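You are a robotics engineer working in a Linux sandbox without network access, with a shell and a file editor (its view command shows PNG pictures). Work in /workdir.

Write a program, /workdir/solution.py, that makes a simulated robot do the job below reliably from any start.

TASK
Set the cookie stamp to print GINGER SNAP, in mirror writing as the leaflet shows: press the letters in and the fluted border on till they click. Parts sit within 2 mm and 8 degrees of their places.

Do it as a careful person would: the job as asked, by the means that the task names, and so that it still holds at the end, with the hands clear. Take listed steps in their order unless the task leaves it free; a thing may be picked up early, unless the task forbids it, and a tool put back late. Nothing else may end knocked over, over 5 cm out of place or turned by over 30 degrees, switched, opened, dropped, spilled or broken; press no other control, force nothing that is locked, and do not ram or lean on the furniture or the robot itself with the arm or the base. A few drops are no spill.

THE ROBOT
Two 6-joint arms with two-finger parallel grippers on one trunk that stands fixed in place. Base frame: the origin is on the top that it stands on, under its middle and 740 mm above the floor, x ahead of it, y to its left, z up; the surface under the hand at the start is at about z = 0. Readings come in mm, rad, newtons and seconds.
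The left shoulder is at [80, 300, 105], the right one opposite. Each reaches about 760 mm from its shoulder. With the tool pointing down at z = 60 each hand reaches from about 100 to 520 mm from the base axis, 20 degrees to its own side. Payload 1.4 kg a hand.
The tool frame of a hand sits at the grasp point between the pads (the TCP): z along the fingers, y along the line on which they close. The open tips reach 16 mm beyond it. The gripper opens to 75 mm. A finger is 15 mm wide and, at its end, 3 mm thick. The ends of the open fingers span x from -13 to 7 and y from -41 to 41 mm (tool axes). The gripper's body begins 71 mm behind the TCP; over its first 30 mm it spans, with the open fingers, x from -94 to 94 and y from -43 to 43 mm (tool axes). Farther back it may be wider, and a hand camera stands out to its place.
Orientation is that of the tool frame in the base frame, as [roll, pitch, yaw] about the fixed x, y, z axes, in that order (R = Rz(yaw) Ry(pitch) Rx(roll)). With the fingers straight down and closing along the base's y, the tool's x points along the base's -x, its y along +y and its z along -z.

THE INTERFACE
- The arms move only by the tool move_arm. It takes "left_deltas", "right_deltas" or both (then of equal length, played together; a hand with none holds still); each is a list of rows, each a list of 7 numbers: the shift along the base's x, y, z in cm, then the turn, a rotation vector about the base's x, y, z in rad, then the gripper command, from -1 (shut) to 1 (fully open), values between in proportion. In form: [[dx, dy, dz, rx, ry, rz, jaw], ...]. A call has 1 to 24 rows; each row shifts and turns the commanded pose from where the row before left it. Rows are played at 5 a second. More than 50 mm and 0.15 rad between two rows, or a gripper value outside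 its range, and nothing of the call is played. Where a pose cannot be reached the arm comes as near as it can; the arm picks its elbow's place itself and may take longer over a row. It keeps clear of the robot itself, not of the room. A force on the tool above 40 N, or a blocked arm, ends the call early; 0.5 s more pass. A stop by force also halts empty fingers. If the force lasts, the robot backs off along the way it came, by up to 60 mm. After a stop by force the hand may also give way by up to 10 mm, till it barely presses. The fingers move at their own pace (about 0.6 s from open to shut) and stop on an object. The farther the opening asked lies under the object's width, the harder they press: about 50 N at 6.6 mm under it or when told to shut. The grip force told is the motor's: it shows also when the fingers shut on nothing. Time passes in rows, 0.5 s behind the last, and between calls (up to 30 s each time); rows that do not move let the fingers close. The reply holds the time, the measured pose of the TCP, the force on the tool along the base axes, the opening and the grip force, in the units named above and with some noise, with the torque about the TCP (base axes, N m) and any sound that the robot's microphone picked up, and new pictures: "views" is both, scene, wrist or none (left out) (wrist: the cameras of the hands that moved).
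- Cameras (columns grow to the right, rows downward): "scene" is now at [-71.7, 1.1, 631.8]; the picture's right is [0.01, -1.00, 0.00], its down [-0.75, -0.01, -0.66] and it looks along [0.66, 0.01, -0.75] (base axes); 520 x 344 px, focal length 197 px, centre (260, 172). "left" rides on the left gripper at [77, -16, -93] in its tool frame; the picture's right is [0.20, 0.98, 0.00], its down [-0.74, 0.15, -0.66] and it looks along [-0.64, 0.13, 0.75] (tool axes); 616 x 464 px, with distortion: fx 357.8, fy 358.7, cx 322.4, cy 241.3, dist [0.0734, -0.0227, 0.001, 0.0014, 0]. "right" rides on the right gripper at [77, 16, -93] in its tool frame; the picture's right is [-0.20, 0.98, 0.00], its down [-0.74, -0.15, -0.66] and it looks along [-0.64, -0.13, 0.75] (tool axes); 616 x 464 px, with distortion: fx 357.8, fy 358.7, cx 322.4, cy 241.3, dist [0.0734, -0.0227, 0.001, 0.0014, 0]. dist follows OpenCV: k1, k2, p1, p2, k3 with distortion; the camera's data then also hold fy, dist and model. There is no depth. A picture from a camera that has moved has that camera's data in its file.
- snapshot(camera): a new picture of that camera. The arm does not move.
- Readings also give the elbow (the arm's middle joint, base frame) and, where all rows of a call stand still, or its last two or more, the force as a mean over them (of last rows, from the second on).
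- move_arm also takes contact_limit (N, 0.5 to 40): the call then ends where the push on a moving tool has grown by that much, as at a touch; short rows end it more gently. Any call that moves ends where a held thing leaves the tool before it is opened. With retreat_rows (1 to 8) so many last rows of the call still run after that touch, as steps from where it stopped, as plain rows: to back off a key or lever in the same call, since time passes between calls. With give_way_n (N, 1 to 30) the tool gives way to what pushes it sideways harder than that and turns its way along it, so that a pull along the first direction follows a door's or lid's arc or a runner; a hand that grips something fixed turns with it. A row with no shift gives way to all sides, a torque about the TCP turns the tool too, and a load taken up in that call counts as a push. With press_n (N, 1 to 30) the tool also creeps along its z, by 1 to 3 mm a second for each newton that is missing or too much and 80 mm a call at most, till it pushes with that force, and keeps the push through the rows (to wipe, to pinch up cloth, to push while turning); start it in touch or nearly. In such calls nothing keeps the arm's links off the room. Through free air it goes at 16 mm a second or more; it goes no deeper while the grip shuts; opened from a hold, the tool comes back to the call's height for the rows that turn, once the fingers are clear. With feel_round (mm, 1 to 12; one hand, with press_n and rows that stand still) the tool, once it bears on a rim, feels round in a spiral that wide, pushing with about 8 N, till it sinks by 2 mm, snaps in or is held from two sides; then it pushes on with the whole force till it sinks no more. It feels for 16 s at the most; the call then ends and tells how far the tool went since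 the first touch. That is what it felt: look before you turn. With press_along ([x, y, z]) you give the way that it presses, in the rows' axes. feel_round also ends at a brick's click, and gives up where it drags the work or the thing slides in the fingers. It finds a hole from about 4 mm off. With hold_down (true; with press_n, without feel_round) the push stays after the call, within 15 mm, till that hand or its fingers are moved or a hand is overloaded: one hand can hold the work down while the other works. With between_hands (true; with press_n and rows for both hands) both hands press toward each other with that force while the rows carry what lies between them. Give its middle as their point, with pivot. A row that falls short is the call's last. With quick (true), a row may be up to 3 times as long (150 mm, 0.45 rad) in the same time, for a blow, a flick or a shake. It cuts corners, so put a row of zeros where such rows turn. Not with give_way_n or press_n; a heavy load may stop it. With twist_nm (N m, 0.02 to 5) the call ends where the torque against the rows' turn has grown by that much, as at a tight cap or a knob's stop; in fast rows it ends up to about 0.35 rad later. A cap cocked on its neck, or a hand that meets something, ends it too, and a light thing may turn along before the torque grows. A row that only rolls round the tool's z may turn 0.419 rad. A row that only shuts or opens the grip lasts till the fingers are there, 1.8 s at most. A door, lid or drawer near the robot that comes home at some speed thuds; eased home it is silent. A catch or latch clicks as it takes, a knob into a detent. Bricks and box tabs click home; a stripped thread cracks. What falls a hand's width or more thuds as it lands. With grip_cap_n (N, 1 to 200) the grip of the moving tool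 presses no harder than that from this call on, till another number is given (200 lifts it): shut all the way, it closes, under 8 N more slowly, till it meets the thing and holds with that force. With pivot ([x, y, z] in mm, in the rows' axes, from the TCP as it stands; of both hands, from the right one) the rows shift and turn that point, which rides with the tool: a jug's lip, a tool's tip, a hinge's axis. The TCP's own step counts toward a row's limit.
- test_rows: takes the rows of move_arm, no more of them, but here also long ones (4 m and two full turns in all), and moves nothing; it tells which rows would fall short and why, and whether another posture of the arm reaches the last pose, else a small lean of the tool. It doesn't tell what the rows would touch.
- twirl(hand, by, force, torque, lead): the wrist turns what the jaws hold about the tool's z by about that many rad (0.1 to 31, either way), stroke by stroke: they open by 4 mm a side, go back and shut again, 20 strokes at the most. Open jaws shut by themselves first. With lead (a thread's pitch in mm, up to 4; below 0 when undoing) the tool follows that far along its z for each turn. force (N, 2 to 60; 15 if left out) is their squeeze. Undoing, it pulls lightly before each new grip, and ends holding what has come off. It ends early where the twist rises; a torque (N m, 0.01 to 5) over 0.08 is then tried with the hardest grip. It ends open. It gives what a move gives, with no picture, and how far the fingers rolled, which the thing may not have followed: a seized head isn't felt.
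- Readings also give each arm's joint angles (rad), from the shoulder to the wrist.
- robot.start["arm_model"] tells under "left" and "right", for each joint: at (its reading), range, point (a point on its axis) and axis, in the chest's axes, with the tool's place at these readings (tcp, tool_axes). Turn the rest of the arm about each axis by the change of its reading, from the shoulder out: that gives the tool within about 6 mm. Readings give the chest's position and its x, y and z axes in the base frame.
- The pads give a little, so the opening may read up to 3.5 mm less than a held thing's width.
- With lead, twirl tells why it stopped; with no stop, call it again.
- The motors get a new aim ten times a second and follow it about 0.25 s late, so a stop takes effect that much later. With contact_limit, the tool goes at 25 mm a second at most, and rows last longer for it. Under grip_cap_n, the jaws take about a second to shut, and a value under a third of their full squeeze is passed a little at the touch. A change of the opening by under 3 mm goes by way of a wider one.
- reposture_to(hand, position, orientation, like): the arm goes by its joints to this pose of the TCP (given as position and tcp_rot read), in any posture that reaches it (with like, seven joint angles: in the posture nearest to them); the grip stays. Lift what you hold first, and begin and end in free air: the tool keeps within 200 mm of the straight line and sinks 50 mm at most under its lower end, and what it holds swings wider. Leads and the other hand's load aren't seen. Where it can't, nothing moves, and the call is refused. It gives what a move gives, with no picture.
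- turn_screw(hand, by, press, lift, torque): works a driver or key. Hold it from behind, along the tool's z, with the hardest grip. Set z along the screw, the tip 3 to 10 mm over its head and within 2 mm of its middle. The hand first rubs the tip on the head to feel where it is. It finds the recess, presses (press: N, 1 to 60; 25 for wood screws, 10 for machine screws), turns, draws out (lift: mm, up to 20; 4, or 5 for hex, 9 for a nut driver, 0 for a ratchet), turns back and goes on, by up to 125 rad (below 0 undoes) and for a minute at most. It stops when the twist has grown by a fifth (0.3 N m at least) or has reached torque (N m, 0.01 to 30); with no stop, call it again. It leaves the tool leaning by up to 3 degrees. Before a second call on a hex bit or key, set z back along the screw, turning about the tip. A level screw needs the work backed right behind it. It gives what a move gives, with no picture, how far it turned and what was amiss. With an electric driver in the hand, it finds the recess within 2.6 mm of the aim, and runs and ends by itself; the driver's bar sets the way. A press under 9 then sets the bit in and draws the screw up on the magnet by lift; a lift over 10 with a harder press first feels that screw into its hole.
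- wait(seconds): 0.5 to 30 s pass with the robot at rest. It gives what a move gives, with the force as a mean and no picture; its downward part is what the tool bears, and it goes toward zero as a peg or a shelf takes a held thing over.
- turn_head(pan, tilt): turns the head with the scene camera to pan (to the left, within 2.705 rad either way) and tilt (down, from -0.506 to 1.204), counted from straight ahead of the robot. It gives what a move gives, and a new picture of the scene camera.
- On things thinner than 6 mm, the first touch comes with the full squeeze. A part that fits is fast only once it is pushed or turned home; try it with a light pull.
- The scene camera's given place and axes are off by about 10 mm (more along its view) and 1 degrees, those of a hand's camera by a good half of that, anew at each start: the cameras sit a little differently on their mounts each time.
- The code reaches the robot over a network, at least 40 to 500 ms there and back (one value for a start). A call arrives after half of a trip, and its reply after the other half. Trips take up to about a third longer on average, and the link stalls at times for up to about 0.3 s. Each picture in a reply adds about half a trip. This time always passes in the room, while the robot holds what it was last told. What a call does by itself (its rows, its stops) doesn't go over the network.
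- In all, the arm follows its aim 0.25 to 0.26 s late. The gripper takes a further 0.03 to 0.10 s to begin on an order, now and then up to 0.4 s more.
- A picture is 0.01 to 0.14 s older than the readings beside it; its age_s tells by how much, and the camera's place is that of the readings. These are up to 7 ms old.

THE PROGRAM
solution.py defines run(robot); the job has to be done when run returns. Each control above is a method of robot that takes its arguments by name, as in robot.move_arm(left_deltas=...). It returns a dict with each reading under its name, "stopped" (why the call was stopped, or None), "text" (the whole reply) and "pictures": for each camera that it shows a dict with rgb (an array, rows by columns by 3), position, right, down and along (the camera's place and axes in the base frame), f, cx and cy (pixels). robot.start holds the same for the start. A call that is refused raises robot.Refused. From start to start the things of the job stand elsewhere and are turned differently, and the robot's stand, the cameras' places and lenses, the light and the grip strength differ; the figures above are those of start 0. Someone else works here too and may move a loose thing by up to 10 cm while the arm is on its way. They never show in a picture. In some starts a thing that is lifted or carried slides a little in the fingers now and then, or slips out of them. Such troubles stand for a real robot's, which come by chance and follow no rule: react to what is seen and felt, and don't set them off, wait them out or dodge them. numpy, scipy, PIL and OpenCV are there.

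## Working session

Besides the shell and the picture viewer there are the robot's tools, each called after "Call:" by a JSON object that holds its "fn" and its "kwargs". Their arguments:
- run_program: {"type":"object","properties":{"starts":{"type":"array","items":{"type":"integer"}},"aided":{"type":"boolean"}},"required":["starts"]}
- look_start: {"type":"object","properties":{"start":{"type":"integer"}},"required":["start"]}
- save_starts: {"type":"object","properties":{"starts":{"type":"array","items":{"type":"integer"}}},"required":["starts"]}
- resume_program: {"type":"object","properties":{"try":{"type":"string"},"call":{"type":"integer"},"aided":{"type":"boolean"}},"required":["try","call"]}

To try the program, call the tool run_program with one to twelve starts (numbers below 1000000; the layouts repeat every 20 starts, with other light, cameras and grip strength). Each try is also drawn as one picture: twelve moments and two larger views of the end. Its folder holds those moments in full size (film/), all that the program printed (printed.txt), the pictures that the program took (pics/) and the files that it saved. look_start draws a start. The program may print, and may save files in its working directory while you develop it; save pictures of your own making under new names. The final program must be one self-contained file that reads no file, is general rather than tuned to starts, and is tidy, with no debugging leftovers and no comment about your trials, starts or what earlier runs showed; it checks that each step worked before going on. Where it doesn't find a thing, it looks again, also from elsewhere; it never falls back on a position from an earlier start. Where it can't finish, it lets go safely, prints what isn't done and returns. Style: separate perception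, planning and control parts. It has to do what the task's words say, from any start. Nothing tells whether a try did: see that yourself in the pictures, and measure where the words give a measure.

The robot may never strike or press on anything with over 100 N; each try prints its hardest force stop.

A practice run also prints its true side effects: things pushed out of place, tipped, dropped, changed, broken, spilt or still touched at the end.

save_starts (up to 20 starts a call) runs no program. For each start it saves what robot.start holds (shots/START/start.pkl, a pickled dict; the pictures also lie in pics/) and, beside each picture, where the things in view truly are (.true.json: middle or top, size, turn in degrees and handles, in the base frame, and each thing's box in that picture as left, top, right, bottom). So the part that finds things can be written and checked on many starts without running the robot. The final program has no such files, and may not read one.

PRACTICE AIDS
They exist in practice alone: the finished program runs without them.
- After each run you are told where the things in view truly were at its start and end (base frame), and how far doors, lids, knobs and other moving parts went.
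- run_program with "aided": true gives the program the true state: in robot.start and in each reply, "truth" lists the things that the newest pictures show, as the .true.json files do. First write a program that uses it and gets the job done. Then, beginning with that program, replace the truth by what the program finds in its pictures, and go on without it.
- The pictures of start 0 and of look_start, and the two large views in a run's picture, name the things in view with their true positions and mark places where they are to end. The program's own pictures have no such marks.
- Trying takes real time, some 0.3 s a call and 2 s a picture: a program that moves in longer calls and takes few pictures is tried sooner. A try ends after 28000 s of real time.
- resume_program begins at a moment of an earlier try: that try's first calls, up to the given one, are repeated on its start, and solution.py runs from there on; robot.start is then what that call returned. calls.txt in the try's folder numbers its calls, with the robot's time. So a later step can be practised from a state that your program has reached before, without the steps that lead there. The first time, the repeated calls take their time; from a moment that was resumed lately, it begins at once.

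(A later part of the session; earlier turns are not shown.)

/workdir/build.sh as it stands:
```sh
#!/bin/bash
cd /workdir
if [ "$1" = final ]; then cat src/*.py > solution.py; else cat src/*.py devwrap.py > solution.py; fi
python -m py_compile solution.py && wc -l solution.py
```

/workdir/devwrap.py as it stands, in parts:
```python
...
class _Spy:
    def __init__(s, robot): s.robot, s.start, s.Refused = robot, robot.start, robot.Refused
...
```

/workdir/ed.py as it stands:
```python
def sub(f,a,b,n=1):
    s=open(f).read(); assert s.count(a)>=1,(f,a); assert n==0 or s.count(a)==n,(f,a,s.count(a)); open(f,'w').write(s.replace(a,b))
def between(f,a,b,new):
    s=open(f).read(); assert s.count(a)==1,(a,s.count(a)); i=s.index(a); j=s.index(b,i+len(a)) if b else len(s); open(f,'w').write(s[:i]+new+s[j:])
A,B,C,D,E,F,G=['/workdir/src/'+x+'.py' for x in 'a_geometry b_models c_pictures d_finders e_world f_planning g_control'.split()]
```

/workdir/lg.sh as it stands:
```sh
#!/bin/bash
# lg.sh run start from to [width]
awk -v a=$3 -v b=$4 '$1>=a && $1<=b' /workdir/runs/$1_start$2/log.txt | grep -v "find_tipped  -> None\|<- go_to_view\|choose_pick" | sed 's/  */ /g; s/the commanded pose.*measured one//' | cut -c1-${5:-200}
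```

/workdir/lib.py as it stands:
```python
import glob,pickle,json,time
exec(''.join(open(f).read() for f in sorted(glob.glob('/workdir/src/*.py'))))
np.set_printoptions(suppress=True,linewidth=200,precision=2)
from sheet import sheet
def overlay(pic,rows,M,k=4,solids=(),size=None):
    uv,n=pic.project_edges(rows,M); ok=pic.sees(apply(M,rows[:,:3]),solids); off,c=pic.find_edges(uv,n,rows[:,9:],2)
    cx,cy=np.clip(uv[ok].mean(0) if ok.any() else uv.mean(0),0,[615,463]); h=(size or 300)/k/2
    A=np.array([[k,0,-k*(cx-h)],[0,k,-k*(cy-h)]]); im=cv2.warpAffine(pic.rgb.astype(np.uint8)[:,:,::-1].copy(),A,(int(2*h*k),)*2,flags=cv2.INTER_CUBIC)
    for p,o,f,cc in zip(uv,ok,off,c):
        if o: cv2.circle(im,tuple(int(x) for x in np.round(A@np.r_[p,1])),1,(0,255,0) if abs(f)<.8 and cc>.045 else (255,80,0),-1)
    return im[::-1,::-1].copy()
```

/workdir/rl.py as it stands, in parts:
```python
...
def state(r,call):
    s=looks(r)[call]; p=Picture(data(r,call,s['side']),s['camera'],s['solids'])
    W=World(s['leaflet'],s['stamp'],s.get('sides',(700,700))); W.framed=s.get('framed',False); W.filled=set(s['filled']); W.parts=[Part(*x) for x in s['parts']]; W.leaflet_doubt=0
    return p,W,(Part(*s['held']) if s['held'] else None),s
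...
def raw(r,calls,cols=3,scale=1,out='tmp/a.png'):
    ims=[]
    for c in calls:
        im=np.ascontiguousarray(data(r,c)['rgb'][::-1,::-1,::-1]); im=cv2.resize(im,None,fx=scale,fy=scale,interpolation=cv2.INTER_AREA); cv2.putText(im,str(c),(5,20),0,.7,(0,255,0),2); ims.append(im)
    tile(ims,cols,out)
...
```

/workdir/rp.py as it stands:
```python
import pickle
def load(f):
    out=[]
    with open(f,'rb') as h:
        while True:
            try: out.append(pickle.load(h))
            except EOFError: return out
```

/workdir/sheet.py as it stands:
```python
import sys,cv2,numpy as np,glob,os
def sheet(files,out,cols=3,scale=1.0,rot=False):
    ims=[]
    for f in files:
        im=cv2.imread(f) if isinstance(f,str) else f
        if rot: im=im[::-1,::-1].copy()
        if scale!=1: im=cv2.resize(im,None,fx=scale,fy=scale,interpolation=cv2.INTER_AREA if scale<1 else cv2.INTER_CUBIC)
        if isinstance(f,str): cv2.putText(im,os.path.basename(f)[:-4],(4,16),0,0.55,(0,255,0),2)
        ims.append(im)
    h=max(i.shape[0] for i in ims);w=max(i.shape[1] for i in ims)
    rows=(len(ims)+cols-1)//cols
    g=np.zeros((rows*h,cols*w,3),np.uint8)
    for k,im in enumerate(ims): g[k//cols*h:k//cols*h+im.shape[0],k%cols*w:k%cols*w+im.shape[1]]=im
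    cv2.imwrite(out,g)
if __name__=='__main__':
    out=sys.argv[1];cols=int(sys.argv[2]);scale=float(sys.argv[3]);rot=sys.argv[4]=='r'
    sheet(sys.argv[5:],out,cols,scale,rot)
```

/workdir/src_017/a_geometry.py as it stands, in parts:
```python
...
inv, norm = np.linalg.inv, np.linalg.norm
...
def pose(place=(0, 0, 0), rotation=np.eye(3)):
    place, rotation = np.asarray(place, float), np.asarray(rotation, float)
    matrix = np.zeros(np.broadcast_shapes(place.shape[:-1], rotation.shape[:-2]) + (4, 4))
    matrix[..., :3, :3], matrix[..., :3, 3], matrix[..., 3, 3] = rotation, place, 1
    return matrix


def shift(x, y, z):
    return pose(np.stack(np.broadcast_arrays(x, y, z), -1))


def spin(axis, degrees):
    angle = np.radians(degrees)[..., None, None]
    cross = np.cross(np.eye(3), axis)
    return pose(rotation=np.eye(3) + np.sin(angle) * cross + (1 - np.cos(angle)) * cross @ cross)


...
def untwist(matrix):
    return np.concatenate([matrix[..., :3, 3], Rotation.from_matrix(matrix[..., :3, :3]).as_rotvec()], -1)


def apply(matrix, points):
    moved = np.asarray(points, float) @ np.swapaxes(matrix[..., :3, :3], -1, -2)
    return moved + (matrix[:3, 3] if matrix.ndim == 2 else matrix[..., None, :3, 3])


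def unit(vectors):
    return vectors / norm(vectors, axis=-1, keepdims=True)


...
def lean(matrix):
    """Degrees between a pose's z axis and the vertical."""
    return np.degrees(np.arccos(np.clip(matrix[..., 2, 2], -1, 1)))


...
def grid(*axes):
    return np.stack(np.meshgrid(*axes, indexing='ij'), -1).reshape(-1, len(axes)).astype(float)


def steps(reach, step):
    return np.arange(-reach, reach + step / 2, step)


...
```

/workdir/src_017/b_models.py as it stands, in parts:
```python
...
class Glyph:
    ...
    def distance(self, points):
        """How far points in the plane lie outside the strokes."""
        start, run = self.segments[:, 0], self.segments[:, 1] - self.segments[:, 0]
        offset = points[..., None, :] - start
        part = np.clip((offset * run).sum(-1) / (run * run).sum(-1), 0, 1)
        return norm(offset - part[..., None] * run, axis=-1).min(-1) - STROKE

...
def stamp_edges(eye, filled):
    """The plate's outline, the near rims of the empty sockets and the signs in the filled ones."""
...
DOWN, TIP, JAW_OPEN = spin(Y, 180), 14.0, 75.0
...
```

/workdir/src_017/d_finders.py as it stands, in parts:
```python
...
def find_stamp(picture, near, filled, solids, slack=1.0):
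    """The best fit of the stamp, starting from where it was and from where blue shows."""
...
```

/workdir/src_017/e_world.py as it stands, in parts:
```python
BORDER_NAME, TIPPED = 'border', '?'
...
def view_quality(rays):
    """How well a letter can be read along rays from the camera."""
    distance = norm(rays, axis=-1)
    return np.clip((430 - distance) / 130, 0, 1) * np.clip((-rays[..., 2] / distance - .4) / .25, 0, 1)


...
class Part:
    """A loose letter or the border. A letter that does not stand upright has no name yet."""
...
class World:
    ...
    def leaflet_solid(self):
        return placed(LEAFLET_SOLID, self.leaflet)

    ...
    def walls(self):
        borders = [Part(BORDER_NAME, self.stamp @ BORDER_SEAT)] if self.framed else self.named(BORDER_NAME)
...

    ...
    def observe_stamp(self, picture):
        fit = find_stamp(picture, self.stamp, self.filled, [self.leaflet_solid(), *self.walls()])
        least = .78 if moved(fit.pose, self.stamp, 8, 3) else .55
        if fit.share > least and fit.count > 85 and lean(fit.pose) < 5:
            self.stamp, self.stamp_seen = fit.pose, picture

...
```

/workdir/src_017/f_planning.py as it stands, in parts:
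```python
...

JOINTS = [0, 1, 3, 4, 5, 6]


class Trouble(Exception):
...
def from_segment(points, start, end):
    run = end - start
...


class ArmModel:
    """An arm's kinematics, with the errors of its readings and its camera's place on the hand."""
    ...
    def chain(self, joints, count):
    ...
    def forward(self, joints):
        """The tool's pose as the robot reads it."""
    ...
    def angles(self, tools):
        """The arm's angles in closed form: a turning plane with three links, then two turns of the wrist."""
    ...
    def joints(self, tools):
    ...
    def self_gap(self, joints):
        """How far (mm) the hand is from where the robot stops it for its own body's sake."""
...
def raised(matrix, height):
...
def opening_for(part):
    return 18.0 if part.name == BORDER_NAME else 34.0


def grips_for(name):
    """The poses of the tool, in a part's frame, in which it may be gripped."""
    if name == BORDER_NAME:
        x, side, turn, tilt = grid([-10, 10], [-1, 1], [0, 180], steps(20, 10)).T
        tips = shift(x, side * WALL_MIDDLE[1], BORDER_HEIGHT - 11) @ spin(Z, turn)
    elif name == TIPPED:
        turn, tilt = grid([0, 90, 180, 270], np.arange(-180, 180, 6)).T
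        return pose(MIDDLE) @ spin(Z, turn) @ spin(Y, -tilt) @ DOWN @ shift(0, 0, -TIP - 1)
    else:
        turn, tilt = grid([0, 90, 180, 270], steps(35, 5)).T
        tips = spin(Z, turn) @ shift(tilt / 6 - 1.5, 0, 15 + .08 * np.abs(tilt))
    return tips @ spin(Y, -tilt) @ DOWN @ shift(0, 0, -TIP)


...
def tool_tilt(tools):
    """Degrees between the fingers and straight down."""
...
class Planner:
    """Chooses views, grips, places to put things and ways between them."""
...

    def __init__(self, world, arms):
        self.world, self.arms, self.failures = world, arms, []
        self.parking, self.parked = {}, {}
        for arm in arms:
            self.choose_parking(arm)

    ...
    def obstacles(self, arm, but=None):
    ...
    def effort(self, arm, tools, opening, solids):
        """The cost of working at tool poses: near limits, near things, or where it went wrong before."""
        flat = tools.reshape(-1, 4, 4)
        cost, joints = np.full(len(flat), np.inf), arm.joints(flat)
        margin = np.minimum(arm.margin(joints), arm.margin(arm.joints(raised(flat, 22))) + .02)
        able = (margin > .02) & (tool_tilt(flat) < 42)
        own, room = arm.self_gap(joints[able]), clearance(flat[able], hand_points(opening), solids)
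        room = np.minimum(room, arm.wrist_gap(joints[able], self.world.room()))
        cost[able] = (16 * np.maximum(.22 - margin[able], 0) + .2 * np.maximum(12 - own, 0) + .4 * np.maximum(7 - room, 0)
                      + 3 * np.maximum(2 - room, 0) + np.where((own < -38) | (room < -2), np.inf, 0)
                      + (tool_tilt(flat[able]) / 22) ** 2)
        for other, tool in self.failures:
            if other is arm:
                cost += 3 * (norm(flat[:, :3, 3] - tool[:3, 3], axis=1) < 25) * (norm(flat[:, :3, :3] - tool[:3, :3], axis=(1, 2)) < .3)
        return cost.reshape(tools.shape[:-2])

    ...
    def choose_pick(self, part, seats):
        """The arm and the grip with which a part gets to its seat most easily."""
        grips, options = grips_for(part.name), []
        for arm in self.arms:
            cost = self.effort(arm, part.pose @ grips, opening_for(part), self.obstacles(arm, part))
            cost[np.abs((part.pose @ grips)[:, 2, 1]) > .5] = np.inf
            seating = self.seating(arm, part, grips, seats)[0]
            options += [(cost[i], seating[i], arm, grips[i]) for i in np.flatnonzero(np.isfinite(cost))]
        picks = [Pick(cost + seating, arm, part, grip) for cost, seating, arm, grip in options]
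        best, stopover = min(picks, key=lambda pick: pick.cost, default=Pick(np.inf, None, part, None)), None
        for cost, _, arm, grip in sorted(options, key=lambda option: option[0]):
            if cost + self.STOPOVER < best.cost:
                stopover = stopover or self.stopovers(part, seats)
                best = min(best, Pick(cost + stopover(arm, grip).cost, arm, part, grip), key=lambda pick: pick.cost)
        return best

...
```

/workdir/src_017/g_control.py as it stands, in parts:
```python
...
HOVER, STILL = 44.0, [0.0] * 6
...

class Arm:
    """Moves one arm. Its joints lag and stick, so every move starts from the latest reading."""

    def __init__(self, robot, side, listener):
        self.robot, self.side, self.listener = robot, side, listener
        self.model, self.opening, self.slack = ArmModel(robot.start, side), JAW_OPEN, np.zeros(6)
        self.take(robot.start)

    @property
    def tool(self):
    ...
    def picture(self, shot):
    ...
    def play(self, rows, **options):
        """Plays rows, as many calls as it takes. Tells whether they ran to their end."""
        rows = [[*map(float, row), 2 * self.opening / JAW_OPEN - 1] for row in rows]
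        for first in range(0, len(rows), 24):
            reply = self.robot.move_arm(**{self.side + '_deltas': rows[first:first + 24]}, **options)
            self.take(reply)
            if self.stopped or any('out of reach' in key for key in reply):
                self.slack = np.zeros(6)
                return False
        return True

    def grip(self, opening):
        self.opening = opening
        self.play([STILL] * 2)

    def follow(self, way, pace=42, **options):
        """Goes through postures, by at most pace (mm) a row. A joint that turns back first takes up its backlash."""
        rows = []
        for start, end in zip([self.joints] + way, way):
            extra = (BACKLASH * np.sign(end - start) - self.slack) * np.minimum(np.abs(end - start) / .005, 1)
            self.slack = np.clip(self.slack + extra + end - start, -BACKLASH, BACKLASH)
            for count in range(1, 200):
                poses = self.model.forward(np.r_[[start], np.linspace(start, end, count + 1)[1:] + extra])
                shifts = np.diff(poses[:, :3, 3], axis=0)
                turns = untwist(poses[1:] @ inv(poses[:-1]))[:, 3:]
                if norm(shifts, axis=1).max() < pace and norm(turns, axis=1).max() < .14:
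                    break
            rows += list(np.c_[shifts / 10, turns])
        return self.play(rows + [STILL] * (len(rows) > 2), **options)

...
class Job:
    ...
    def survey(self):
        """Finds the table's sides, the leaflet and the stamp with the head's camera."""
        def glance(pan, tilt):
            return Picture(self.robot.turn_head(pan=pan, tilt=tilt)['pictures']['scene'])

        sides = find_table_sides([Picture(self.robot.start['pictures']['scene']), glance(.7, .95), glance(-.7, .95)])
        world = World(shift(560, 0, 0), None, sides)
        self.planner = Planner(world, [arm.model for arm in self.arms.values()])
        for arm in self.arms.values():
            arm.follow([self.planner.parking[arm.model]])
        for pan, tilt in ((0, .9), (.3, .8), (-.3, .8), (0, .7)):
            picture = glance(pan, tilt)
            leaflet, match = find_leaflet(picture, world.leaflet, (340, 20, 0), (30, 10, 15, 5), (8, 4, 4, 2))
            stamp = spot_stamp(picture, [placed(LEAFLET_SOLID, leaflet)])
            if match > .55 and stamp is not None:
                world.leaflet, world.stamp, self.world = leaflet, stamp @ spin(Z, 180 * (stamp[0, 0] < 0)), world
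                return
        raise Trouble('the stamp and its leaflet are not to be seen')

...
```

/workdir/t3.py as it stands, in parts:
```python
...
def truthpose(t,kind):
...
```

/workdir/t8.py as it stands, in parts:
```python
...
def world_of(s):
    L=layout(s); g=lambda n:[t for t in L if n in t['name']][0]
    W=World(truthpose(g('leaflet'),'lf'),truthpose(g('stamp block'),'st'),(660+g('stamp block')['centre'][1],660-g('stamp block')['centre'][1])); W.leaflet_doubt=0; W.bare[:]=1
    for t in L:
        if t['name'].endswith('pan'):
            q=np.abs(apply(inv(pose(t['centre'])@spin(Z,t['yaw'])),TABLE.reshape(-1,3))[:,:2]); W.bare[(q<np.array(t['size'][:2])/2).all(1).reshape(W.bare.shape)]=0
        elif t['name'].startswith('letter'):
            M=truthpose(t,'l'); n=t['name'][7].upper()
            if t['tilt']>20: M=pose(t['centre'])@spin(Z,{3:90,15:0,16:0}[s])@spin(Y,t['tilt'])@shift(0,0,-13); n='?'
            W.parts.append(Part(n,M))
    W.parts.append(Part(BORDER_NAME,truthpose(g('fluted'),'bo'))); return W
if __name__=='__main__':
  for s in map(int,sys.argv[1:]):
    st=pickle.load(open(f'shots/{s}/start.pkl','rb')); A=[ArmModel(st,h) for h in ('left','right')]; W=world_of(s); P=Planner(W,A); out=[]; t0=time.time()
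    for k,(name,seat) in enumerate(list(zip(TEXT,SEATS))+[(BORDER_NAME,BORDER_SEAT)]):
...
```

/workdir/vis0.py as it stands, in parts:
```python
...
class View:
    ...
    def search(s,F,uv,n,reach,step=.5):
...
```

```bash
cd /workdir; cat > n7d.py <<'EOF'
from t8 import *
import re
from scipy.optimize import minimize
R=ArmModel(pickle.load(open('shots/7/start.pkl','rb')),'right'); L=ArmModel(pickle.load(open('shots/14/start.pkl','rb')),'left')
D=pickle.load(open('keep/tr7.pkl','rb')); Q=np.array([d[4] for d in D]); ok=np.array(['every row' in d[5] or not re.search(r'row [\d, ]*16 ',d[5]) for d in D])
print(ok.mean(), np.mean(['every row' in d[5] for d in D]))
D2=pickle.load(open('runs/012_start14/tr.pkl','rb')); Q2=np.array([d[2] for d in D2]); ok2=np.array(['every row' in d[3]['text'] for d in D2])
far=np.abs(Q2[:,0])<1.1; Q2,ok2=Q2[far],ok2[far]; print(len(Q2),ok2.mean())
def frames(A,Q,m):
    T=A.forward(Q); az=Q[:,0]
    B=shift(*A.point[0,:2],0)@spin(Z,np.degrees(A.angles(T)[:,0]))
    el=apply(A.chain(Q,2),A.point[2:3])[:,0]; sh=apply(A.chain(Q,1),A.point[1:2])[:,0]
    u=unit(el-sh); y=B[:,:3,1]; U=pose(sh,np.stack([u,y,np.cross(u,y)],-1))
    M=np.diag([1,m,1,1.])
    return M@inv(U)@T@M, M@inv(B)@T@M
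a,b=frames(R,Q,1); a2,b2=frames(L,Q2,-1); a=np.r_[a,a2]; b=np.r_[b,b2]; y=np.r_[ok,ok2]
pickle.dump((a,b,y),open('tmp/self.pkl','wb'))
import matplotlib
EOF
python n7d.py; python -c "import torch" ; python -c "import sklearn"; python -c "import jax"
```

```text
0.32461538461538464 0.30846153846153845
235 0.8Traceback (most recent call last):
  File "/workdir/n7d.py", line 18, in <module>
    import matplotlib
ModuleNotFoundError: No module named 'matplotlib'
Traceback (most recent call last):
  File "<string>", line 1, in <module>
    import torch
ModuleNotFoundError: No module named 'torch'
Traceback (most recent call last):
  File "<string>", line 1, in <module>
    import sklearn
ModuleNotFoundError: No module named 'sklearn'
Traceback (most recent call last):
  File "<string>", line 1, in <module>
    import jax
ModuleNotFoundError: No module named 'jax'
```

```bash
cd /workdir; cat > n7e.py <<'EOF'
from lib import *
a,b,y=pickle.load(open('tmp/self.pkl','rb')); s=np.where(y,1,-1)
P0=np.array([(0,0,5,20),(-30,0,-40,30),(-70,0,-85,45),(0,0,-90,50),(85,16,-100,35),(0,0,-160,50)],float)
C0=np.array([0,0,0,264,0,0,35, 0,0,0,0,0,90,45, 20,-30,105,20,30,105,40],float)
def model(v,K):
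    P=v[:4*K].reshape(K,4); C=v[4*K:].reshape(3,7); pa,pb=apply(a,P[:,:3]),apply(b,P[:,:3])
    return np.stack([from_segment(p,c[:3],c[3:6])-c[6]-P[:,3] for p,c in zip((pa,pb,pb),C)],1)
rng=np.random.default_rng(int(sys.argv[1])) if (sys:=__import__('sys')) else 0
best=None
for trial in range(8):
    P=P0.copy()
    if trial%2: P=np.r_[P,[(0,35,-60,30),(0,-35,-60,30)]]
    K=len(P); v0=np.r_[P.ravel(),C0]; v=v0+rng.normal(0,10,len(v0))
    for T in (6,3,1.5):
        def res(v):
            d=model(v,K).reshape(len(y),-1); g=-T*np.log(np.exp(-(d-d.min(1,keepdims=True))/T).sum(1))+d.min(1)
            return np.r_[np.sqrt(2*np.logaddexp(0,-s*g/T)),(v-v0)/40]
        v=least_squares(res,v,max_nfev=25).x
    d=model(v,K); g=d.min((1,2)); acc=((g>0)==y).mean(); print(trial,K,'%.3f'%acc, 'worst ok %.0f worst bad %.0f'%(g[y].min(),g[~y].max()),flush=True)
    if best is None or acc>best[0]: best=acc,v,K,d
acc,v,K,d=best; print(v[:4*K].reshape(K,4).round(),v[4*K:].reshape(3,7).round()); g=d.min((1,2)); near=np.abs(g)<8
print(np.bincount(d[near].reshape(near.sum(),-1).argmin(1),minlength=3*K).reshape(3,K))
EOF
timeout 560 python n7e.py 0
```

```text
0 6 0.919 worst ok -14 worst bad 20
1 8 0.919 worst ok -15 worst bad 29
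2 6 0.917 worst ok -23 worst bad 19
3 8 0.921 worst ok -19 worst bad 27
4 6 0.905 worst ok -15 worst bad 27
5 8 0.924 worst ok -15 worst bad 25
6 6 0.925 worst ok -16 worst bad 26
7 8 0.922 worst ok -15 worst bad 27
[[ -49.    0.  -75.   31.]
 [ -28.   35.  -42.    5.]
 [-117.  -39. -102.   29.]
 [ -24.    0.  -83.   40.]
 [  50.   12. -122.   18.]
 [  27.  -18. -242.   26.]] [[ 26.  -8. -52. 263.  20. -45.  22.]
 [139. -14.  11.  54.  10. 127.   2.]
 [ 59.  21. 119.  55. -10. 126.  14.]]
[[  0   0   0  55 109  20]
 [ 42  29  29  79   0   0]
 [  2   5   0  70  11   0]]
```

```bash
cd /workdir; cat > tmp/e1.py <<'EOF'
from ed import *
sub(F,"turn, tilt = grid([0, 90, 180, 270], steps(35, 5)).T","turn, tilt = grid([0, 90, 180, 270], np.arange(-45, 36, 5)).T")
sub(F,'''    def __init__(self, world, arms):
        self.world, self.arms, self.failures = world, arms, []
''','''    def __init__(self, world, arms, permits):
        """permits(arm, tool) tells whether the robot lets a hand come down to a pose."""
        self.world, self.arms, self.permits, self.failures = world, arms, permits, []
''')
sub(F,"(tool_tilt(flat) < 42)","(tool_tilt(flat) < 48)")
sub(F,"np.where((own < -38) | (room < -2), np.inf, 0)","np.where((own < -50) | (room < -2), np.inf, 0)")
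sub(F,'''            cost = self.effort(arm, part.pose @ grips, opening_for(part), self.obstacles(arm, part))
            cost[np.abs((part.pose @ grips)[:, 2, 1]) > .5] = np.inf
            seating = self.seating(arm, part, grips, seats)[0]
            options += [(cost[i], seating[i], arm, grips[i]) for i in np.flatnonzero(np.isfinite(cost))]
''','''            tools, inward = part.pose @ grips, pose(3 * unit((arm.point[0] - part.middle) * [1, 1, 0]))
            cost = self.effort(arm, tools, opening_for(part), self.obstacles(arm, part))
            seating = self.seating(arm, part, grips, seats)[0]
            for i in np.flatnonzero(np.isfinite(cost) & (np.abs(tools[:, 2, 1]) < .5)):
                if arm.self_gap(arm.joints(tools[i])) > 0 or self.permits(arm, inward @ tools[i]):
                    options.append((cost[i], seating[i], arm, grips[i]))
''')
sub(G,'''class Arm:
    """Moves one arm.''','''def rows_through(poses):
    return np.c_[np.diff(poses[:, :3, 3], axis=0) / 10, untwist(poses[1:] @ inv(poses[:-1]))[:, 3:]]


def with_jaw(rows, opening):
    return [[*map(float, row), 2 * opening / JAW_OPEN - 1] for row in rows]


class Arm:
    """Moves one arm.''')
sub(G,"        rows = [[*map(float, row), 2 * self.opening / JAW_OPEN - 1] for row in rows]\n","        rows = with_jaw(rows, self.opening)\n")
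sub(G,'''                poses = self.model.forward(np.r_[[start], np.linspace(start, end, count + 1)[1:] + extra])
                shifts = np.diff(poses[:, :3, 3], axis=0)
                turns = untwist(poses[1:] @ inv(poses[:-1]))[:, 3:]
                if norm(shifts, axis=1).max() < pace and norm(turns, axis=1).max() < .14:
                    break
            rows += list(np.c_[shifts / 10, turns])
''','''                leg = rows_through(self.model.forward(np.r_[[start], np.linspace(start, end, count + 1)[1:] + extra]))
                if norm(leg[:, :3], axis=1).max() < pace / 10 and norm(leg[:, 3:], axis=1).max() < .14:
                    break
            rows += list(leg)
''')
sub(G,'''    def grip(self, opening):
''','''    def may_reach(self, tool):
        """Whether the robot would let the hand come down to a pose. Nothing moves."""
        above, goal = self.model.joints(raised(tool, np.array([HOVER, 0])))
        poses = self.model.forward(np.r_[np.linspace(self.joints, above, 17)[:-1], np.linspace(above, goal, 5)])
        reply = self.robot.test_rows(**{self.side + '_deltas': with_jaw(rows_through(poses), LETTER_OPENING)})
        return 'every row is in reach' in reply

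    def grip(self, opening):
''')
sub(G,"self.planner = Planner(world, [arm.model for arm in self.arms.values()])","""self.planner = Planner(world, [arm.model for arm in self.arms.values()],
                               lambda model, tool: self.arms[model.side].may_reach(tool))""")
sub(F,"    return 18.0 if part.name == BORDER_NAME else 34.0","    return BORDER_OPENING if part.name == BORDER_NAME else LETTER_OPENING")
sub(F,"JOINTS = [0, 1, 3, 4, 5, 6]\n","JOINTS = [0, 1, 3, 4, 5, 6]\nLETTER_OPENING, BORDER_OPENING = 34.0, 18.0\n")
sub('t8.py','P=Planner(W,A)','P=Planner(W,A,lambda a,t:a.self_gap(a.joints(t))>-38)')
sub('t8.py',"W.parts.append(Part(BORDER_NAME,truthpose(g('fluted'),'bo'))); return W","W.parts.append(Part(BORDER_NAME,truthpose(g('fluted'),'bo')))\n    if s==7: W.parts.append(Part('I',shift(140,-334,0)@spin(Z,150)))\n    return W")
EOF
PYTHONPATH=. python tmp/e1.py && ./build.sh && python t8.py 7 8 12 3 15 16
```

```text
2206 solution.py
7 G:l0/10>r5/2 I:r45/26>l13/2 N:l5/2 G:r0/10>l5/2 E:l5/2 R:r0/10>l5/2 S:l5/2 N:l10/3 A:l5/2 P:l5/2 bo:r10/2 7s
8 G:l15/3 I:r5/2 N:l10/2 G:r35/24>l10/2 E:l5/10>l5/2 R:- S:l10/2 N:r15/2 A:l5/2 P:r5/3 bo:r10/2 3s
12 G:l35/7 I:r15/7 N:r5/2 G:- E:r35/7 R:r5/2 S:r5/2 N:r20/4 A:l15/3 P:l25/7 bo:r10/2 1s
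3 G:r20/3 I:r25/4 N:l15/2 G:l42/16>l15/2 E:l10/2 R:r20/11>l10/2 S:l10/2 N:r20/3 A:l5/2 P:l5/2 bo:r10/2 2s
15 G:r10/2 I:r23/20>l42/16>l10/2 N:l10/2 G:l10/2 E:l5/5 R:r30/6 S:l5/2 N:r10/2 A:l5/2 P:l0/10>l5/2 bo:r10/2 3s
16 G:r5/2 I:l12/20>l42/16>r5/2 N:r5/2 G:- E:r15/3 R:r5/2 S:r35/7 N:l35/8 A:l35/7 P:r10/3 bo:r10/2 3s
```

```bash
cd /workdir; ./lg.sh 017 11 200 340 170 | grep -v "settle\|lower\|line_up\|go_to_view" | head -90
```

```text
 200 382 SEE#200 st(341.5,-108.8,34.8 h0 l0) R(472,-91|1.5) bo(374,-461|0.0) | known ASRbN 1.0s
 200 382 <- install True
 200 382 in_seat 4
 200 382 check_socket -> 1.24
 200 382 <- in_seat True
 200 382 install R (19.0,50.0,-10.0 h-90 l0) 5
 200 382 pick_up Pick 8.6 left R(472.1,-90.7,-1.8 h-65 l1) (473.8,-93.9,15.6 tilt30)
 200 382 hover_over 
 202 385 SEE#202 nostamp R(475,-92|1.5) bo(376,-466|0.0) | known ASRbN 1.0s
 206 390 SEE#206 nostamp R(475,-88|1.5) bo(378,-475|0.0)!!21 | known ASRbN 1.1s
 210 393 find_tipped -> Fit 0.51 37 (381.1,-206.2,29.1 h117 l175)
 210 393 SEE#210 st(736.2,-657.1,35.7 h-157 l3)!!672 R(474,-87|1.5) bo(377,-468|0.0) | known ASRbN 2.5s
 213 399 find_tipped -> Fit 0.63 52 (389.8,-110.3,12.1 h1 l90)
 213 399 SEE#213 nostamp bo(382,-476|0.0)!!22 | known ASbN | held R(473.5,-85.3,53.3 h-68 l2) True grip[ 2.5 -0.2 -30.6 -0.1 -30.6 0.2] 2.5s
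 213 399 choose_put -> Put 109.9 (190.0,0.0,0.0 h-150 l0) False
 213 399 put_down (190.0,0.0,0.0 h-150 l0)
 215 405 SEE#215 nostamp P(144,15|0.8) | known ASbNP | held R(189.5,-0.5,56.0 h-149 l1) True grip[ 2.8 -0.3 -30.6 0.6 -31.3 0.6] 0.9s
 217 409 let_go 
 219 412 <- let_go R(189.7,0.5,0.6 h-150 l0)
 220 412 SEE#220 nostamp P(143,16|1.4) R(188,-1|1.5) | known ASbNPR 1.1s
 220 412 pick_up Pick 26.8 right R(188.2,-0.9,1.5 h-151 l1) (185.8,2.7,19.3 tilt35)
 222 421 hover_over 
 224 426 SEE#224 nostamp P(144,20|1.5) R(188,3|1.5) | known ASbNPR 1.4s
 227 430 SEE#227 nostamp P(145,19|1.5) R(189,3|1.5) | known ASbNPR 1.3s
 230 435 SEE#230 nostamp P(144,20|1.5) | known ASbNP | held R(188.5,1.1,56.1 h-149 l1) True grip[ -0.6 1.3 -28.8 28.7 -27.6 86.3] 0.8s
 230 435 choose_put -> Put 24.0 (210.0,0.0,9.4 h30 l69) False
 230 435 put_down (210.0,0.0,9.4 h30 l69)
 233 443 SEE#233 nostamp P(148,19|1.5) | known ASbNP | held R(209.6,1.3,64.6 h30 l67) True grip[ -0.2 0.5 -28.2 27.4 -26.8 86.8] 0.8s
 235 446 ** move_arm ['the force on the tool changed by as much as was asked; the c'] ([230.2, -29.5, 30.6], [-2.3, -0.8, 0.6], 15.0) 
 235 446 let_go 
 237 449 <- let_go R(208.7,0.0,22.5 h30 l70)
 238 449 find_tipped -> Fit 1.00 42 (203.1,-1.2,12.1 h11 l90)
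 238 449 SEE#238 nostamp P(146,19|1.5) ?(206,-13|0.0) | known ASbNP? 2.2s
 238 449 forget R(208.7,0.0,22.5 h30 l70) -> None
 238 449 pick_up Pick 16.0 right ?(203.1,-1.2,12.1 h11 l90) (205.7,-13.6,12.9 tilt36)
 238 449 hover_over 
 240 457 find_tipped -> Fit 0.67 50 (200.3,4.9,13.1 h-79 l96)
 240 457 SEE#240 nostamp A(335,132|1.5) P(145,20|1.5) | known ASbNP? 2.8s
 240 457 forget ?(203.1,-1.2,12.1 h11 l90) -> None
 240 457 TROUBLE it is not where it was
 242 463 find_tipped -> Fit 0.00 0 (313.8,-53.1,10.0 h0 l90)
 242 463 find_tipped -> Fit 0.00 60 (305.6,-93.1,54.2 h72 l121)
 242 463 find_tipped -> Fit 0.00 57 (311.1,-64.5,51.5 h118 l178)
 242 463 SEE#242 st(346.9,-106.9,34.6 h-0 l1) | known ASbNP 2.6s
 244 468 find_tipped -> Fit 0.76 73 (201.6,-1.7,12.0 h11 l90)
 244 468 SEE#244 st(344.2,-105.4,34.1 h-0 l1) A(335,130|1.5) P(144,20|1.5) ?(204,-13|0.0) | known ASbNP? 2.5s
 244 468 pick_up Pick 18.4 right ?(201.6,-1.7,12.0 h11 l90) (204.1,-14.1,12.8 tilt42)
 244 468 hover_over 
 246 473 find_tipped -> Fit 0.00 35 (201.0,7.2,12.6 h17 l91)
 246 473 SEE#246 nostamp P(146,20|1.5) | known ASbNP? 1.9s
 246 473 forget ?(201.6,-1.7,12.0 h11 l90) -> None
 246 473 TROUBLE it is not where it was
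 248 479 find_tipped -> Fit 0.91 87 (203.3,-2.7,12.2 h11 l87)
 248 479 SEE#248 st(345.2,-105.9,34.0 h-0 l0) A(338,130|1.5) P(146,19|1.5) ?(205,-15|0.0) | known ASbNP? 1.7s
 248 479 pick_up Pick 18.7 left ?(203.3,-2.7,12.2 h11 l87) (205.2,-14.5,13.7 tilt3)
 249 485 hover_over 
 251 489 SEE#251 st(345.0,-106.1,34.8 h-0 l1) P(146,17|1.5) ?(205,-14|0.0) | known ASbNP? 1.1s
 255 494 SEE#255 nostamp P(146,17|1.5) ?(204,-13|0.0) | known ASbNP? 1.0s
 257 496 SEE#257 nostamp P(145,18|1.5) ?(203,-12|0.0) | known ASbNP? 1.1s
 260 501 SEE#260 st(344.8,-106.5,35.5 h-0 l1) P(145,17|1.5) | known ASbNP | held ?(201.8,-4.1,61.5 h11 l92) True grip[ -0.1 18.3 -7.8 69.9 -69.7 68.1] 1.1s
 260 501 choose_put -> Put 18.7 (210.0,0.0,10.0 h120 l90) False
 260 501 put_down (210.0,0.0,10.0 h120 l90)
 262 506 SEE#262 nostamp P(146,19|1.5) | known ASbNP | held ?(210.4,0.9,65.1 h119 l89) False grip[ -0.1 18.3 -7.8 69.9 -69.7 68.1] 0.9s
 264 510 let_go 
 266 513 <- let_go ?(210.9,0.3,9.4 h121 l90)
 267 513 SEE#267 nostamp P(145,19|1.5) ?(220,5|0.0) | known ASbNP? 1.2s
 267 513 pick_up Pick 15.0 left ?(209.5,-0.9,9.4 h120 l88) (220.5,5.4,10.7 tilt40)
 267 513 hover_over 
 269 517 SEE#269 nostamp P(144,18|1.5) ?(218,4|0.0) | known ASbNP? 1.2s
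 271 521 ** move_arm ['the force on the tool changed by as much as was asked; the c'] ([222.3, -6.4, 34.4], [0.3, 1.2, 2.6], 33.7) 
 272 521 SEE#272 nostamp P(143,18|1.5) ?(217,4|0.0) | known ASbNP? 1.0s
 272 521 TROUBLE the fingers do not get round it
 273 524 pick_up Pick 15.8 left ?(206.6,-2.0,9.4 h120 l88) (217.5,4.3,10.5 tilt40)
 273 524 hover_over 
 276 531 SEE#276 nostamp P(143,16|1.5) ?(215,0|0.0) | known ASbNP? 1.3s
 276 531 TROUBLE it lies otherwise than thought
 276 531 pick_up Pick 16.7 left ?(205.1,-5.7,9.9 h121 l91) (216.0,0.6,10.5 tilt37)
 276 531 hover_over 
 278 534 SEE#278 nostamp P(143,17|1.5) ?(215,0|0.0) | known ASbNP? 1.4s
 283 540 find_tipped -> Fit 0.00 25 (198.0,-256.2,10.8 h-105 l91)
 283 540 find_tipped -> Fit 0.00 20 (196.7,-260.3,10.7 h-104 l91)
 283 540 SEE#283 nostamp | known ASbNP? 1.8s
 286 546 SEE#286 nostamp P(142,16|1.5) | known ASbNP | held ?(203.8,-6.4,67.2 h120 l91) False grip[ 0. 12.1 -20.5 42.1 42.1 -82.7] 1.0s
 286 546 choose_put -> Put 13.3 (270.0,20.0,3.6 h90 l21) False
 286 546 put_down (270.0,20.0,3.6 h90 l21)
 288 550 SEE#288 st(344.7,-107.7,33.3 h0 l2) A(334,125|1.5) | known ASbNP | held ?(269.4,19.3,57.5 h90 l20) True grip[ -0.2 10.8 -19.6 41. 41.2 -82.9] 0.9s
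 290 554 let_go 
 292 557 <- let_go ?(270.5,19.8,4.2 h90 l21)
 293 557 SEE#293 st(344.6,-108.0,34.4 h0 l1) A(334,125|1.5) R(265,15|1.0) | known ASbNPR 0.9s
 293 557 pick_up Pick 10.2 left R(264.6,15.2,1.4 h95 l1) (264.4,16.8,16.3 tilt1)
```

```bash
cd /workdir; cat > n8.py <<'EOF'
from rl import *
p,W,h,s=state('017_start11',210)
fit=find_stamp(p,W.stamp,W.filled,[W.leaflet_solid(),*W.walls()]); print(fit.share,fit.count,P(fit.pose),p.distance(fit.pose[:3,3]))
rows=stamp_edges(apply(inv(fit.pose),p.eye),W.filled)
a=overlay(p,rows,fit.pose,4,size=464); raw('017_start11',[210],1); b=cv2.imread('tmp/a.png'); cv2.imwrite('tmp/a.png',np.hstack([b,a]))
EOF
python n8.py; grep -h -o "st([^)]*)!![0-9]*" keep/017_*/log.txt | awk -F'!!' '$2>25' | sort | uniq | head -20; echo; for s in 2 4 6 7 9 10 11 13 14 16 18 19; do echo -n "$s: "; grep -o "[A-Zb?]o\?([^)]*)!![0-9]*" keep/017_start$s/log.txt | awk -F'!!' '$2>30' | tr '\n' ' ' | cut -c1-300; echo; done
```

```text
0.7902439024390244 162 (736.2,-657.1,35.7 h-157 l3) 754.3385264643391
st(346.3,85.8,34.3 h-1 l0)!!54
st(346.4,86.0,33.7 h-0 l0)!!54
st(346.9,84.7,33.4 h-0 l0)!!55
st(347.1,85.2,33.5 h-0 l1)!!55
st(347.2,85.6,34.1 h-1 l0)!!55
st(347.2,87.5,34.5 h-0 l0)!!54
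st(348.1,86.4,34.7 h0 l1)!!55
st(736.2,-657.1,35.7 h-157 l3)!!672

2: A(123,-89|0.0)!!437 

4: 
6: 
7: 
9: 
10: A(387,-97|0.0)!!380 

11: 
13: 
14: 
16: ?(559,-184|0.0)!!147 

18: 
19: 
```

View /workdir/tmp/a.png

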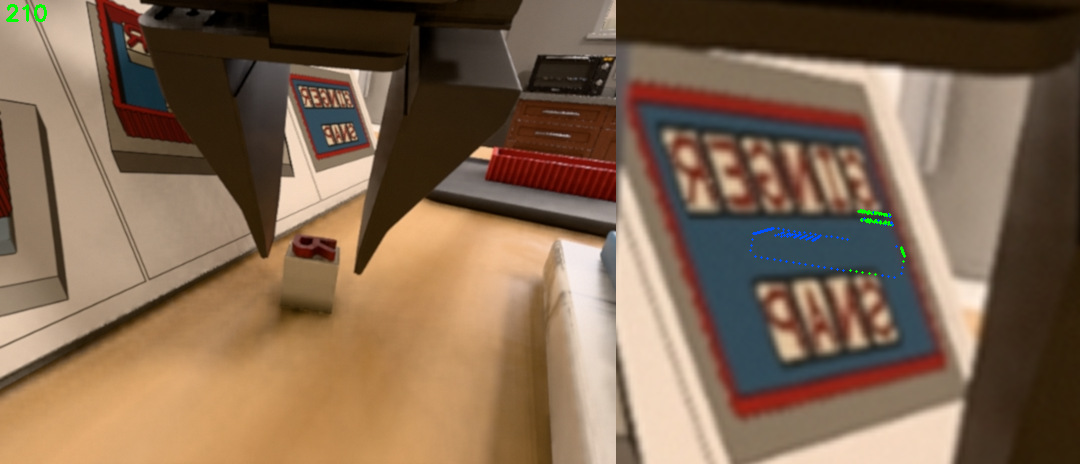

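```bash
cd /workdir; cat > tmp/e1.py <<'EOF'
from ed import *
sub(E,"        if fit.share > least and fit.count > 85 and lean(fit.pose) < 5:\n","        if fit.share > least and fit.count > 85 and lean(fit.pose) < 5 and view_quality(fit.pose[:3, 3] - picture.eye):\n")
EOF
PYTHONPATH=. python tmp/e1.py; ./lg.sh 017 6 355 400 210; echo; ./lg.sh 017 7 66 76 170; echo;  ./lg.sh 017 13 156 166 170; echo; ./lg.sh 017 2 201 205 170; ./lg.sh 017 2 273 280 170; grep -h TROUBLE keep/017_start{4,9,16,18}/log.txt
```

```text
 356 563 lower (23, 19, 15) err [0.7 0. 8. ] True
 357 563 SEE#357 st(353.4,127.8,33.3 h5 l0) | known b | held P(335.3,155.0,39.5 h-85 l8) True grip[ -2.3 0.4 -26.2 -6.6 -0.7 178.8] 0.9s
 358 565 lower [13.5] err [2.1 0.7 9.6] True
 361 567 lower (33, 28) err [2.8 0.5 9.4] True
 362 567 SEE#362 st(354.8,127.8,34.5 h5 l0) | known b | held P(333.0,155.5,51.0 h-85 l10) True grip[ -2.4 0.5 -26.3 -6.6 -0.9 178.7] 0.8s
 365 570 lower (23, 19, 15) err [ 0.3 0.3 10.7] True
 366 570 SEE#366 st(353.5,127.4,34.4 h5 l0) | known b | held P(336.7,154.0,40.1 h-85 l11) True grip[ -2.3 0.5 -26.2 -6.7 -0.8 178.7] 0.9s
 367 572 lower [13.5] err [0.2 1.3 9.3] True
 368 574 TROUBLE the hand does not come to rest over the stamp
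 368 574 choose_put -> Put 9.9 False (-19.0,30.0,-10.0 h-90 l0)
 368 574 insert (-19.0,30.0,-10.0 h-90 l0) 9
 368 574 line_up [33 28] [23 19 15]
 370 575 SEE#370 st(352.3,127.3,34.0 h5 l1) | known b | held P(335.1,153.7,69.1 h-85 l9) True grip[ -2.4 0.5 -26.3 -6.7 -1. 178.7] 0.9s
 372 577 lower (33, 28) err [ 0.2 1.1 10. ] True
 373 577 SEE#373 st(352.9,126.8,33.6 h5 l0) | known b | held P(333.6,153.9,51.2 h-85 l10) True grip[ -2.4 0.5 -26.3 -6.6 -1.1 178.7] 0.9s
 376 581 lower (23, 19, 15) err [0.7 1.4 9.9] True
 377 581 SEE#377 st(353.0,126.9,33.8 h5 l0) | known b | held P(333.7,153.6,37.5 h-85 l10) True grip[ -2.4 0.5 -26.3 -7. -0.9 178.8] 0.9s
 380 585 lower (33, 28) err [0.5 0.4 7.6] True
 381 585 SEE#381 st(352.9,127.3,33.2 h5 l1) | known b | held P(333.5,153.9,51.9 h-85 l8) True grip[ -2.4 0.5 -26.4 -6.6 -1.1 178.8] 0.6s
 384 588 lower (23, 19, 15) err [ 0.7 0.3 10. ] True
 385 588 SEE#385 st(352.8,127.3,33.6 h5 l0) | known b | held P(334.8,153.7,38.7 h-85 l10) True grip[ -2.4 0.5 -26.3 -6.9 -1. 178.8] 0.9s
 386 590 lower [13.5] err [0.7 0.1 8.2] True
 387 591 TROUBLE the hand does not come to rest over the stamp
 387 591 choose_put -> Put 9.7 (250.0,0.0,0.0 h30 l0) False
 387 591 put_down (250.0,0.0,0.0 h30 l0)
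 390 599 SEE#390 nostamp | known b | held P(250.6,-2.5,52.9 h31 l2) True grip[ -2.3 0.4 -26.2 -6.9 -0.5 179. ] 0.8s
 391 602 settle (252.8,2.0,26.3 tilt4) err [1.5 0.6 0.4] n 1 True
 393 604 settle (252.8,2.0,11.8 tilt4) err [2.2 1.1 0.5] n 2 True
 393 604 let_go 
 395 606 <- let_go P(248.8,1.9,0.5 h30 l1)
 396 606 SEE#396 nostamp P(249,1|1.5) | known bP 0.9s
 396 606 pick_up Pick 1.6 left P(249.1,1.3,1.7 h30 l1) (249.4,1.5,17.5 tilt9)
 396 606 hover_over 
 398 613 SEE#398 nostamp P(251,2|1.5) | known bP 0.9s
 399 616 settle (251.2,1.9,36.4 tilt9) err [1.9 0.8 0.3] n 1 True
 400 617 settle (251.2,1.9,16.4 tilt9) err [1.3 0.4 0.3] n 1 True

 66 188 settle (209.5,0.2,28.2 tilt0) err [3.4 0.3 0.9] n 1 True
 67 190 settle (209.5,0.2,13.7 tilt0) err [1.6 0.5 0.5] n 1 True
 67 190 let_go 
 69 194 <- let_go G(209.2,1.5,-0.0 h150 l0)
 70 194 SEE#70 st(342.4,39.9,34.2 h-0 l0) E(205,99|1.5) R(223,-193|1.5) bo(360,-255|0.0) G(209,2|1.5) | known ENPGRbINSAG 0.8s
 70 194 pick_up Pick 1.9 right G(209.2,2.0,0.6 h150 l1) (208.7,2.5,16.0 tilt5)
 71 200 hover_over 
 73 204 forget G(209.2,2.0,0.6 h150 l1) -> None
 73 204 find_tipped -> Fit 0.00 0 (362.1,28.7,10.0 h0 l90)
 73 204 find_tipped -> Fit 0.00 59 (322.7,49.8,34.7 h90 l4)
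 73 204 find_tipped -> Fit 0.00 0 (341.1,51.1,33.1 h1 l90)
 73 204 find_tipped -> Fit 0.00 0 (362.1,44.4,10.0 h0 l90)
 73 204 find_tipped -> Fit 0.00 59 (322.7,49.8,34.7 h90 l4)
 73 204 find_tipped -> Fit 0.00 0 (341.1,51.0,33.1 h1 l90)
 73 204 find_tipped -> Fit 0.00 0 (325.6,73.0,10.0 h0 l90)
 73 204 find_tipped -> Fit 0.00 45 (293.7,65.8,56.9 h54 l121)
 73 204 find_tipped -> Fit 0.00 32 (302.9,70.5,33.8 h0 l92)
 73 204 SEE#73 st(341.0,39.4,35.9 h-0 l1) R(221,-191|1.5) | known ENPGRbINSA 5.1s
 73 204 forget G(209.2,2.0,0.6 h150 l1) -> None
 73 204 TROUBLE it is not where it was
 74 212 pick_up Pick 11.6 right G(441.6,-129.5,1.4 h29 l1) (440.3,-130.1,16.4 tilt1)
 74 212 hover_over 
 76 215 SEE#76 nostamp N(469,51|1.5) G(441,-125|1.5) | known ENPGRbINSA 1.2s

 156 295 SEE#156 st(343.3,137.0,35.5 h0 l1) E(452,141|1.5) | known NERPbAS 0.9s
 156 295 <- install True
 156 295 in_seat 3
 156 295 check_socket -> 0.49
 156 295 <- in_seat True
 156 295 install E (19.0,30.0,-10.0 h-90 l0) 4
 156 295 pick_up Pick 3.6 left E(451.7,141.3,1.4 h159 l0) (451.0,141.6,16.8 tilt5)
 156 295 hover_over 
 158 300 SEE#158 nostamp E(451,139|1.5) | known NERPbAS 0.7s
 160 303 settle (450.6,139.4,36.2 tilt5) err [1.6 0.1 0.3] n 2 True
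 161 305 ** move_arm ['the force on the tool changed by as much as was asked; the c'] ([451.6, 138.5, 36.9], [-1.2, 1.4, -0.8], 33.9) 
 161 305 settle (450.6,139.4,16.2 tilt5) err [1. 7.2 0.6] n 1 False
 162 305 SEE#162 nostamp E(452,140|1.5) | known NERPbAS 0.7s
 162 305 TROUBLE the fingers do not get round it
 163 307 pick_up Pick 6.7 left E(451.9,139.9,1.2 h159 l1) (452.1,140.0,17.0 tilt10)
 163 307 hover_over 
 165 308 SEE#165 nostamp E(453,140|1.5) R(408,15|1.5) | known NERPbAS 0.8s
 166 310 settle (452.9,139.8,37.1 tilt11) err [0.6 1.3 0.1] n 1 True

 201 426 SEE#201 st(296.0,91.5,34.6 h1 l0) P(436,26|1.5) bo(381,-200|0.0) | known ASPbRN 0.9s
 201 426 <- install True
 201 426 in_seat 4
 201 426 check_socket -> 0.22
 201 426 <- in_seat True
 201 426 install R (19.0,50.0,-10.0 h-90 l0) 5
 201 426 pick_up Pick 7.5 left R(380.2,-44.6,1.1 h77 l1) (379.5,-48.6,17.3 tilt15)
 201 426 hover_over 
 203 432 SEE#203 nostamp R(382,-49|1.5) | known ASPbRN 0.9s
 203 432 TROUBLE it lies otherwise than thought
 203 432 pick_up Pick 10.0 right R(382.2,-48.8,-0.1 h79 l0) (381.8,-50.2,14.9 tilt0)
 204 439 hover_over 
 273 559 SEE#273 st(279.0,89.0,35.4 h1 l0)!!16 | known APbNA 0.8s
 273 559 <- install True
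 273 559 in_seat 6
 273 559 check_socket -> 0.28
 273 559 <- in_seat True
 273 559 install N (-19.0,-10.0,-10.0 h-90 l0) 7
 273 559 pick_up Pick 19.8 left N(102.1,-94.5,-0.1 h84 l1) (99.7,-94.1,15.3 tilt5)
 274 566 hover_over 
 276 571 SEE#276 nostamp N(118,-96|1.0) | known APbNN 0.8s
 276 571 forget N(102.1,-94.5,-0.1 h84 l1) -> None
 276 571 TROUBLE it is not where it was
 276 571 pick_up Pick 3.0 left N(118.5,-96.4,-0.0 h-95 l1) (118.5,-94.7,15.0 tilt1)
 276 571 hover_over 
 278 576 SEE#278 nostamp N(118,-96|1.5) | known APbN 1.1s
 279 579 settle (117.7,-94.7,36.3 tilt0) err [1.2 0.4 0.4] n 1 True
 100   222        TROUBLE it is not where it was
 333   569      TROUBLE it slipped out of the fingers
 279   582        TROUBLE no free way
 279   582        TROUBLE no free way
 143   340        TROUBLE it is not where it was
 290   540        TROUBLE it is not where it was
```

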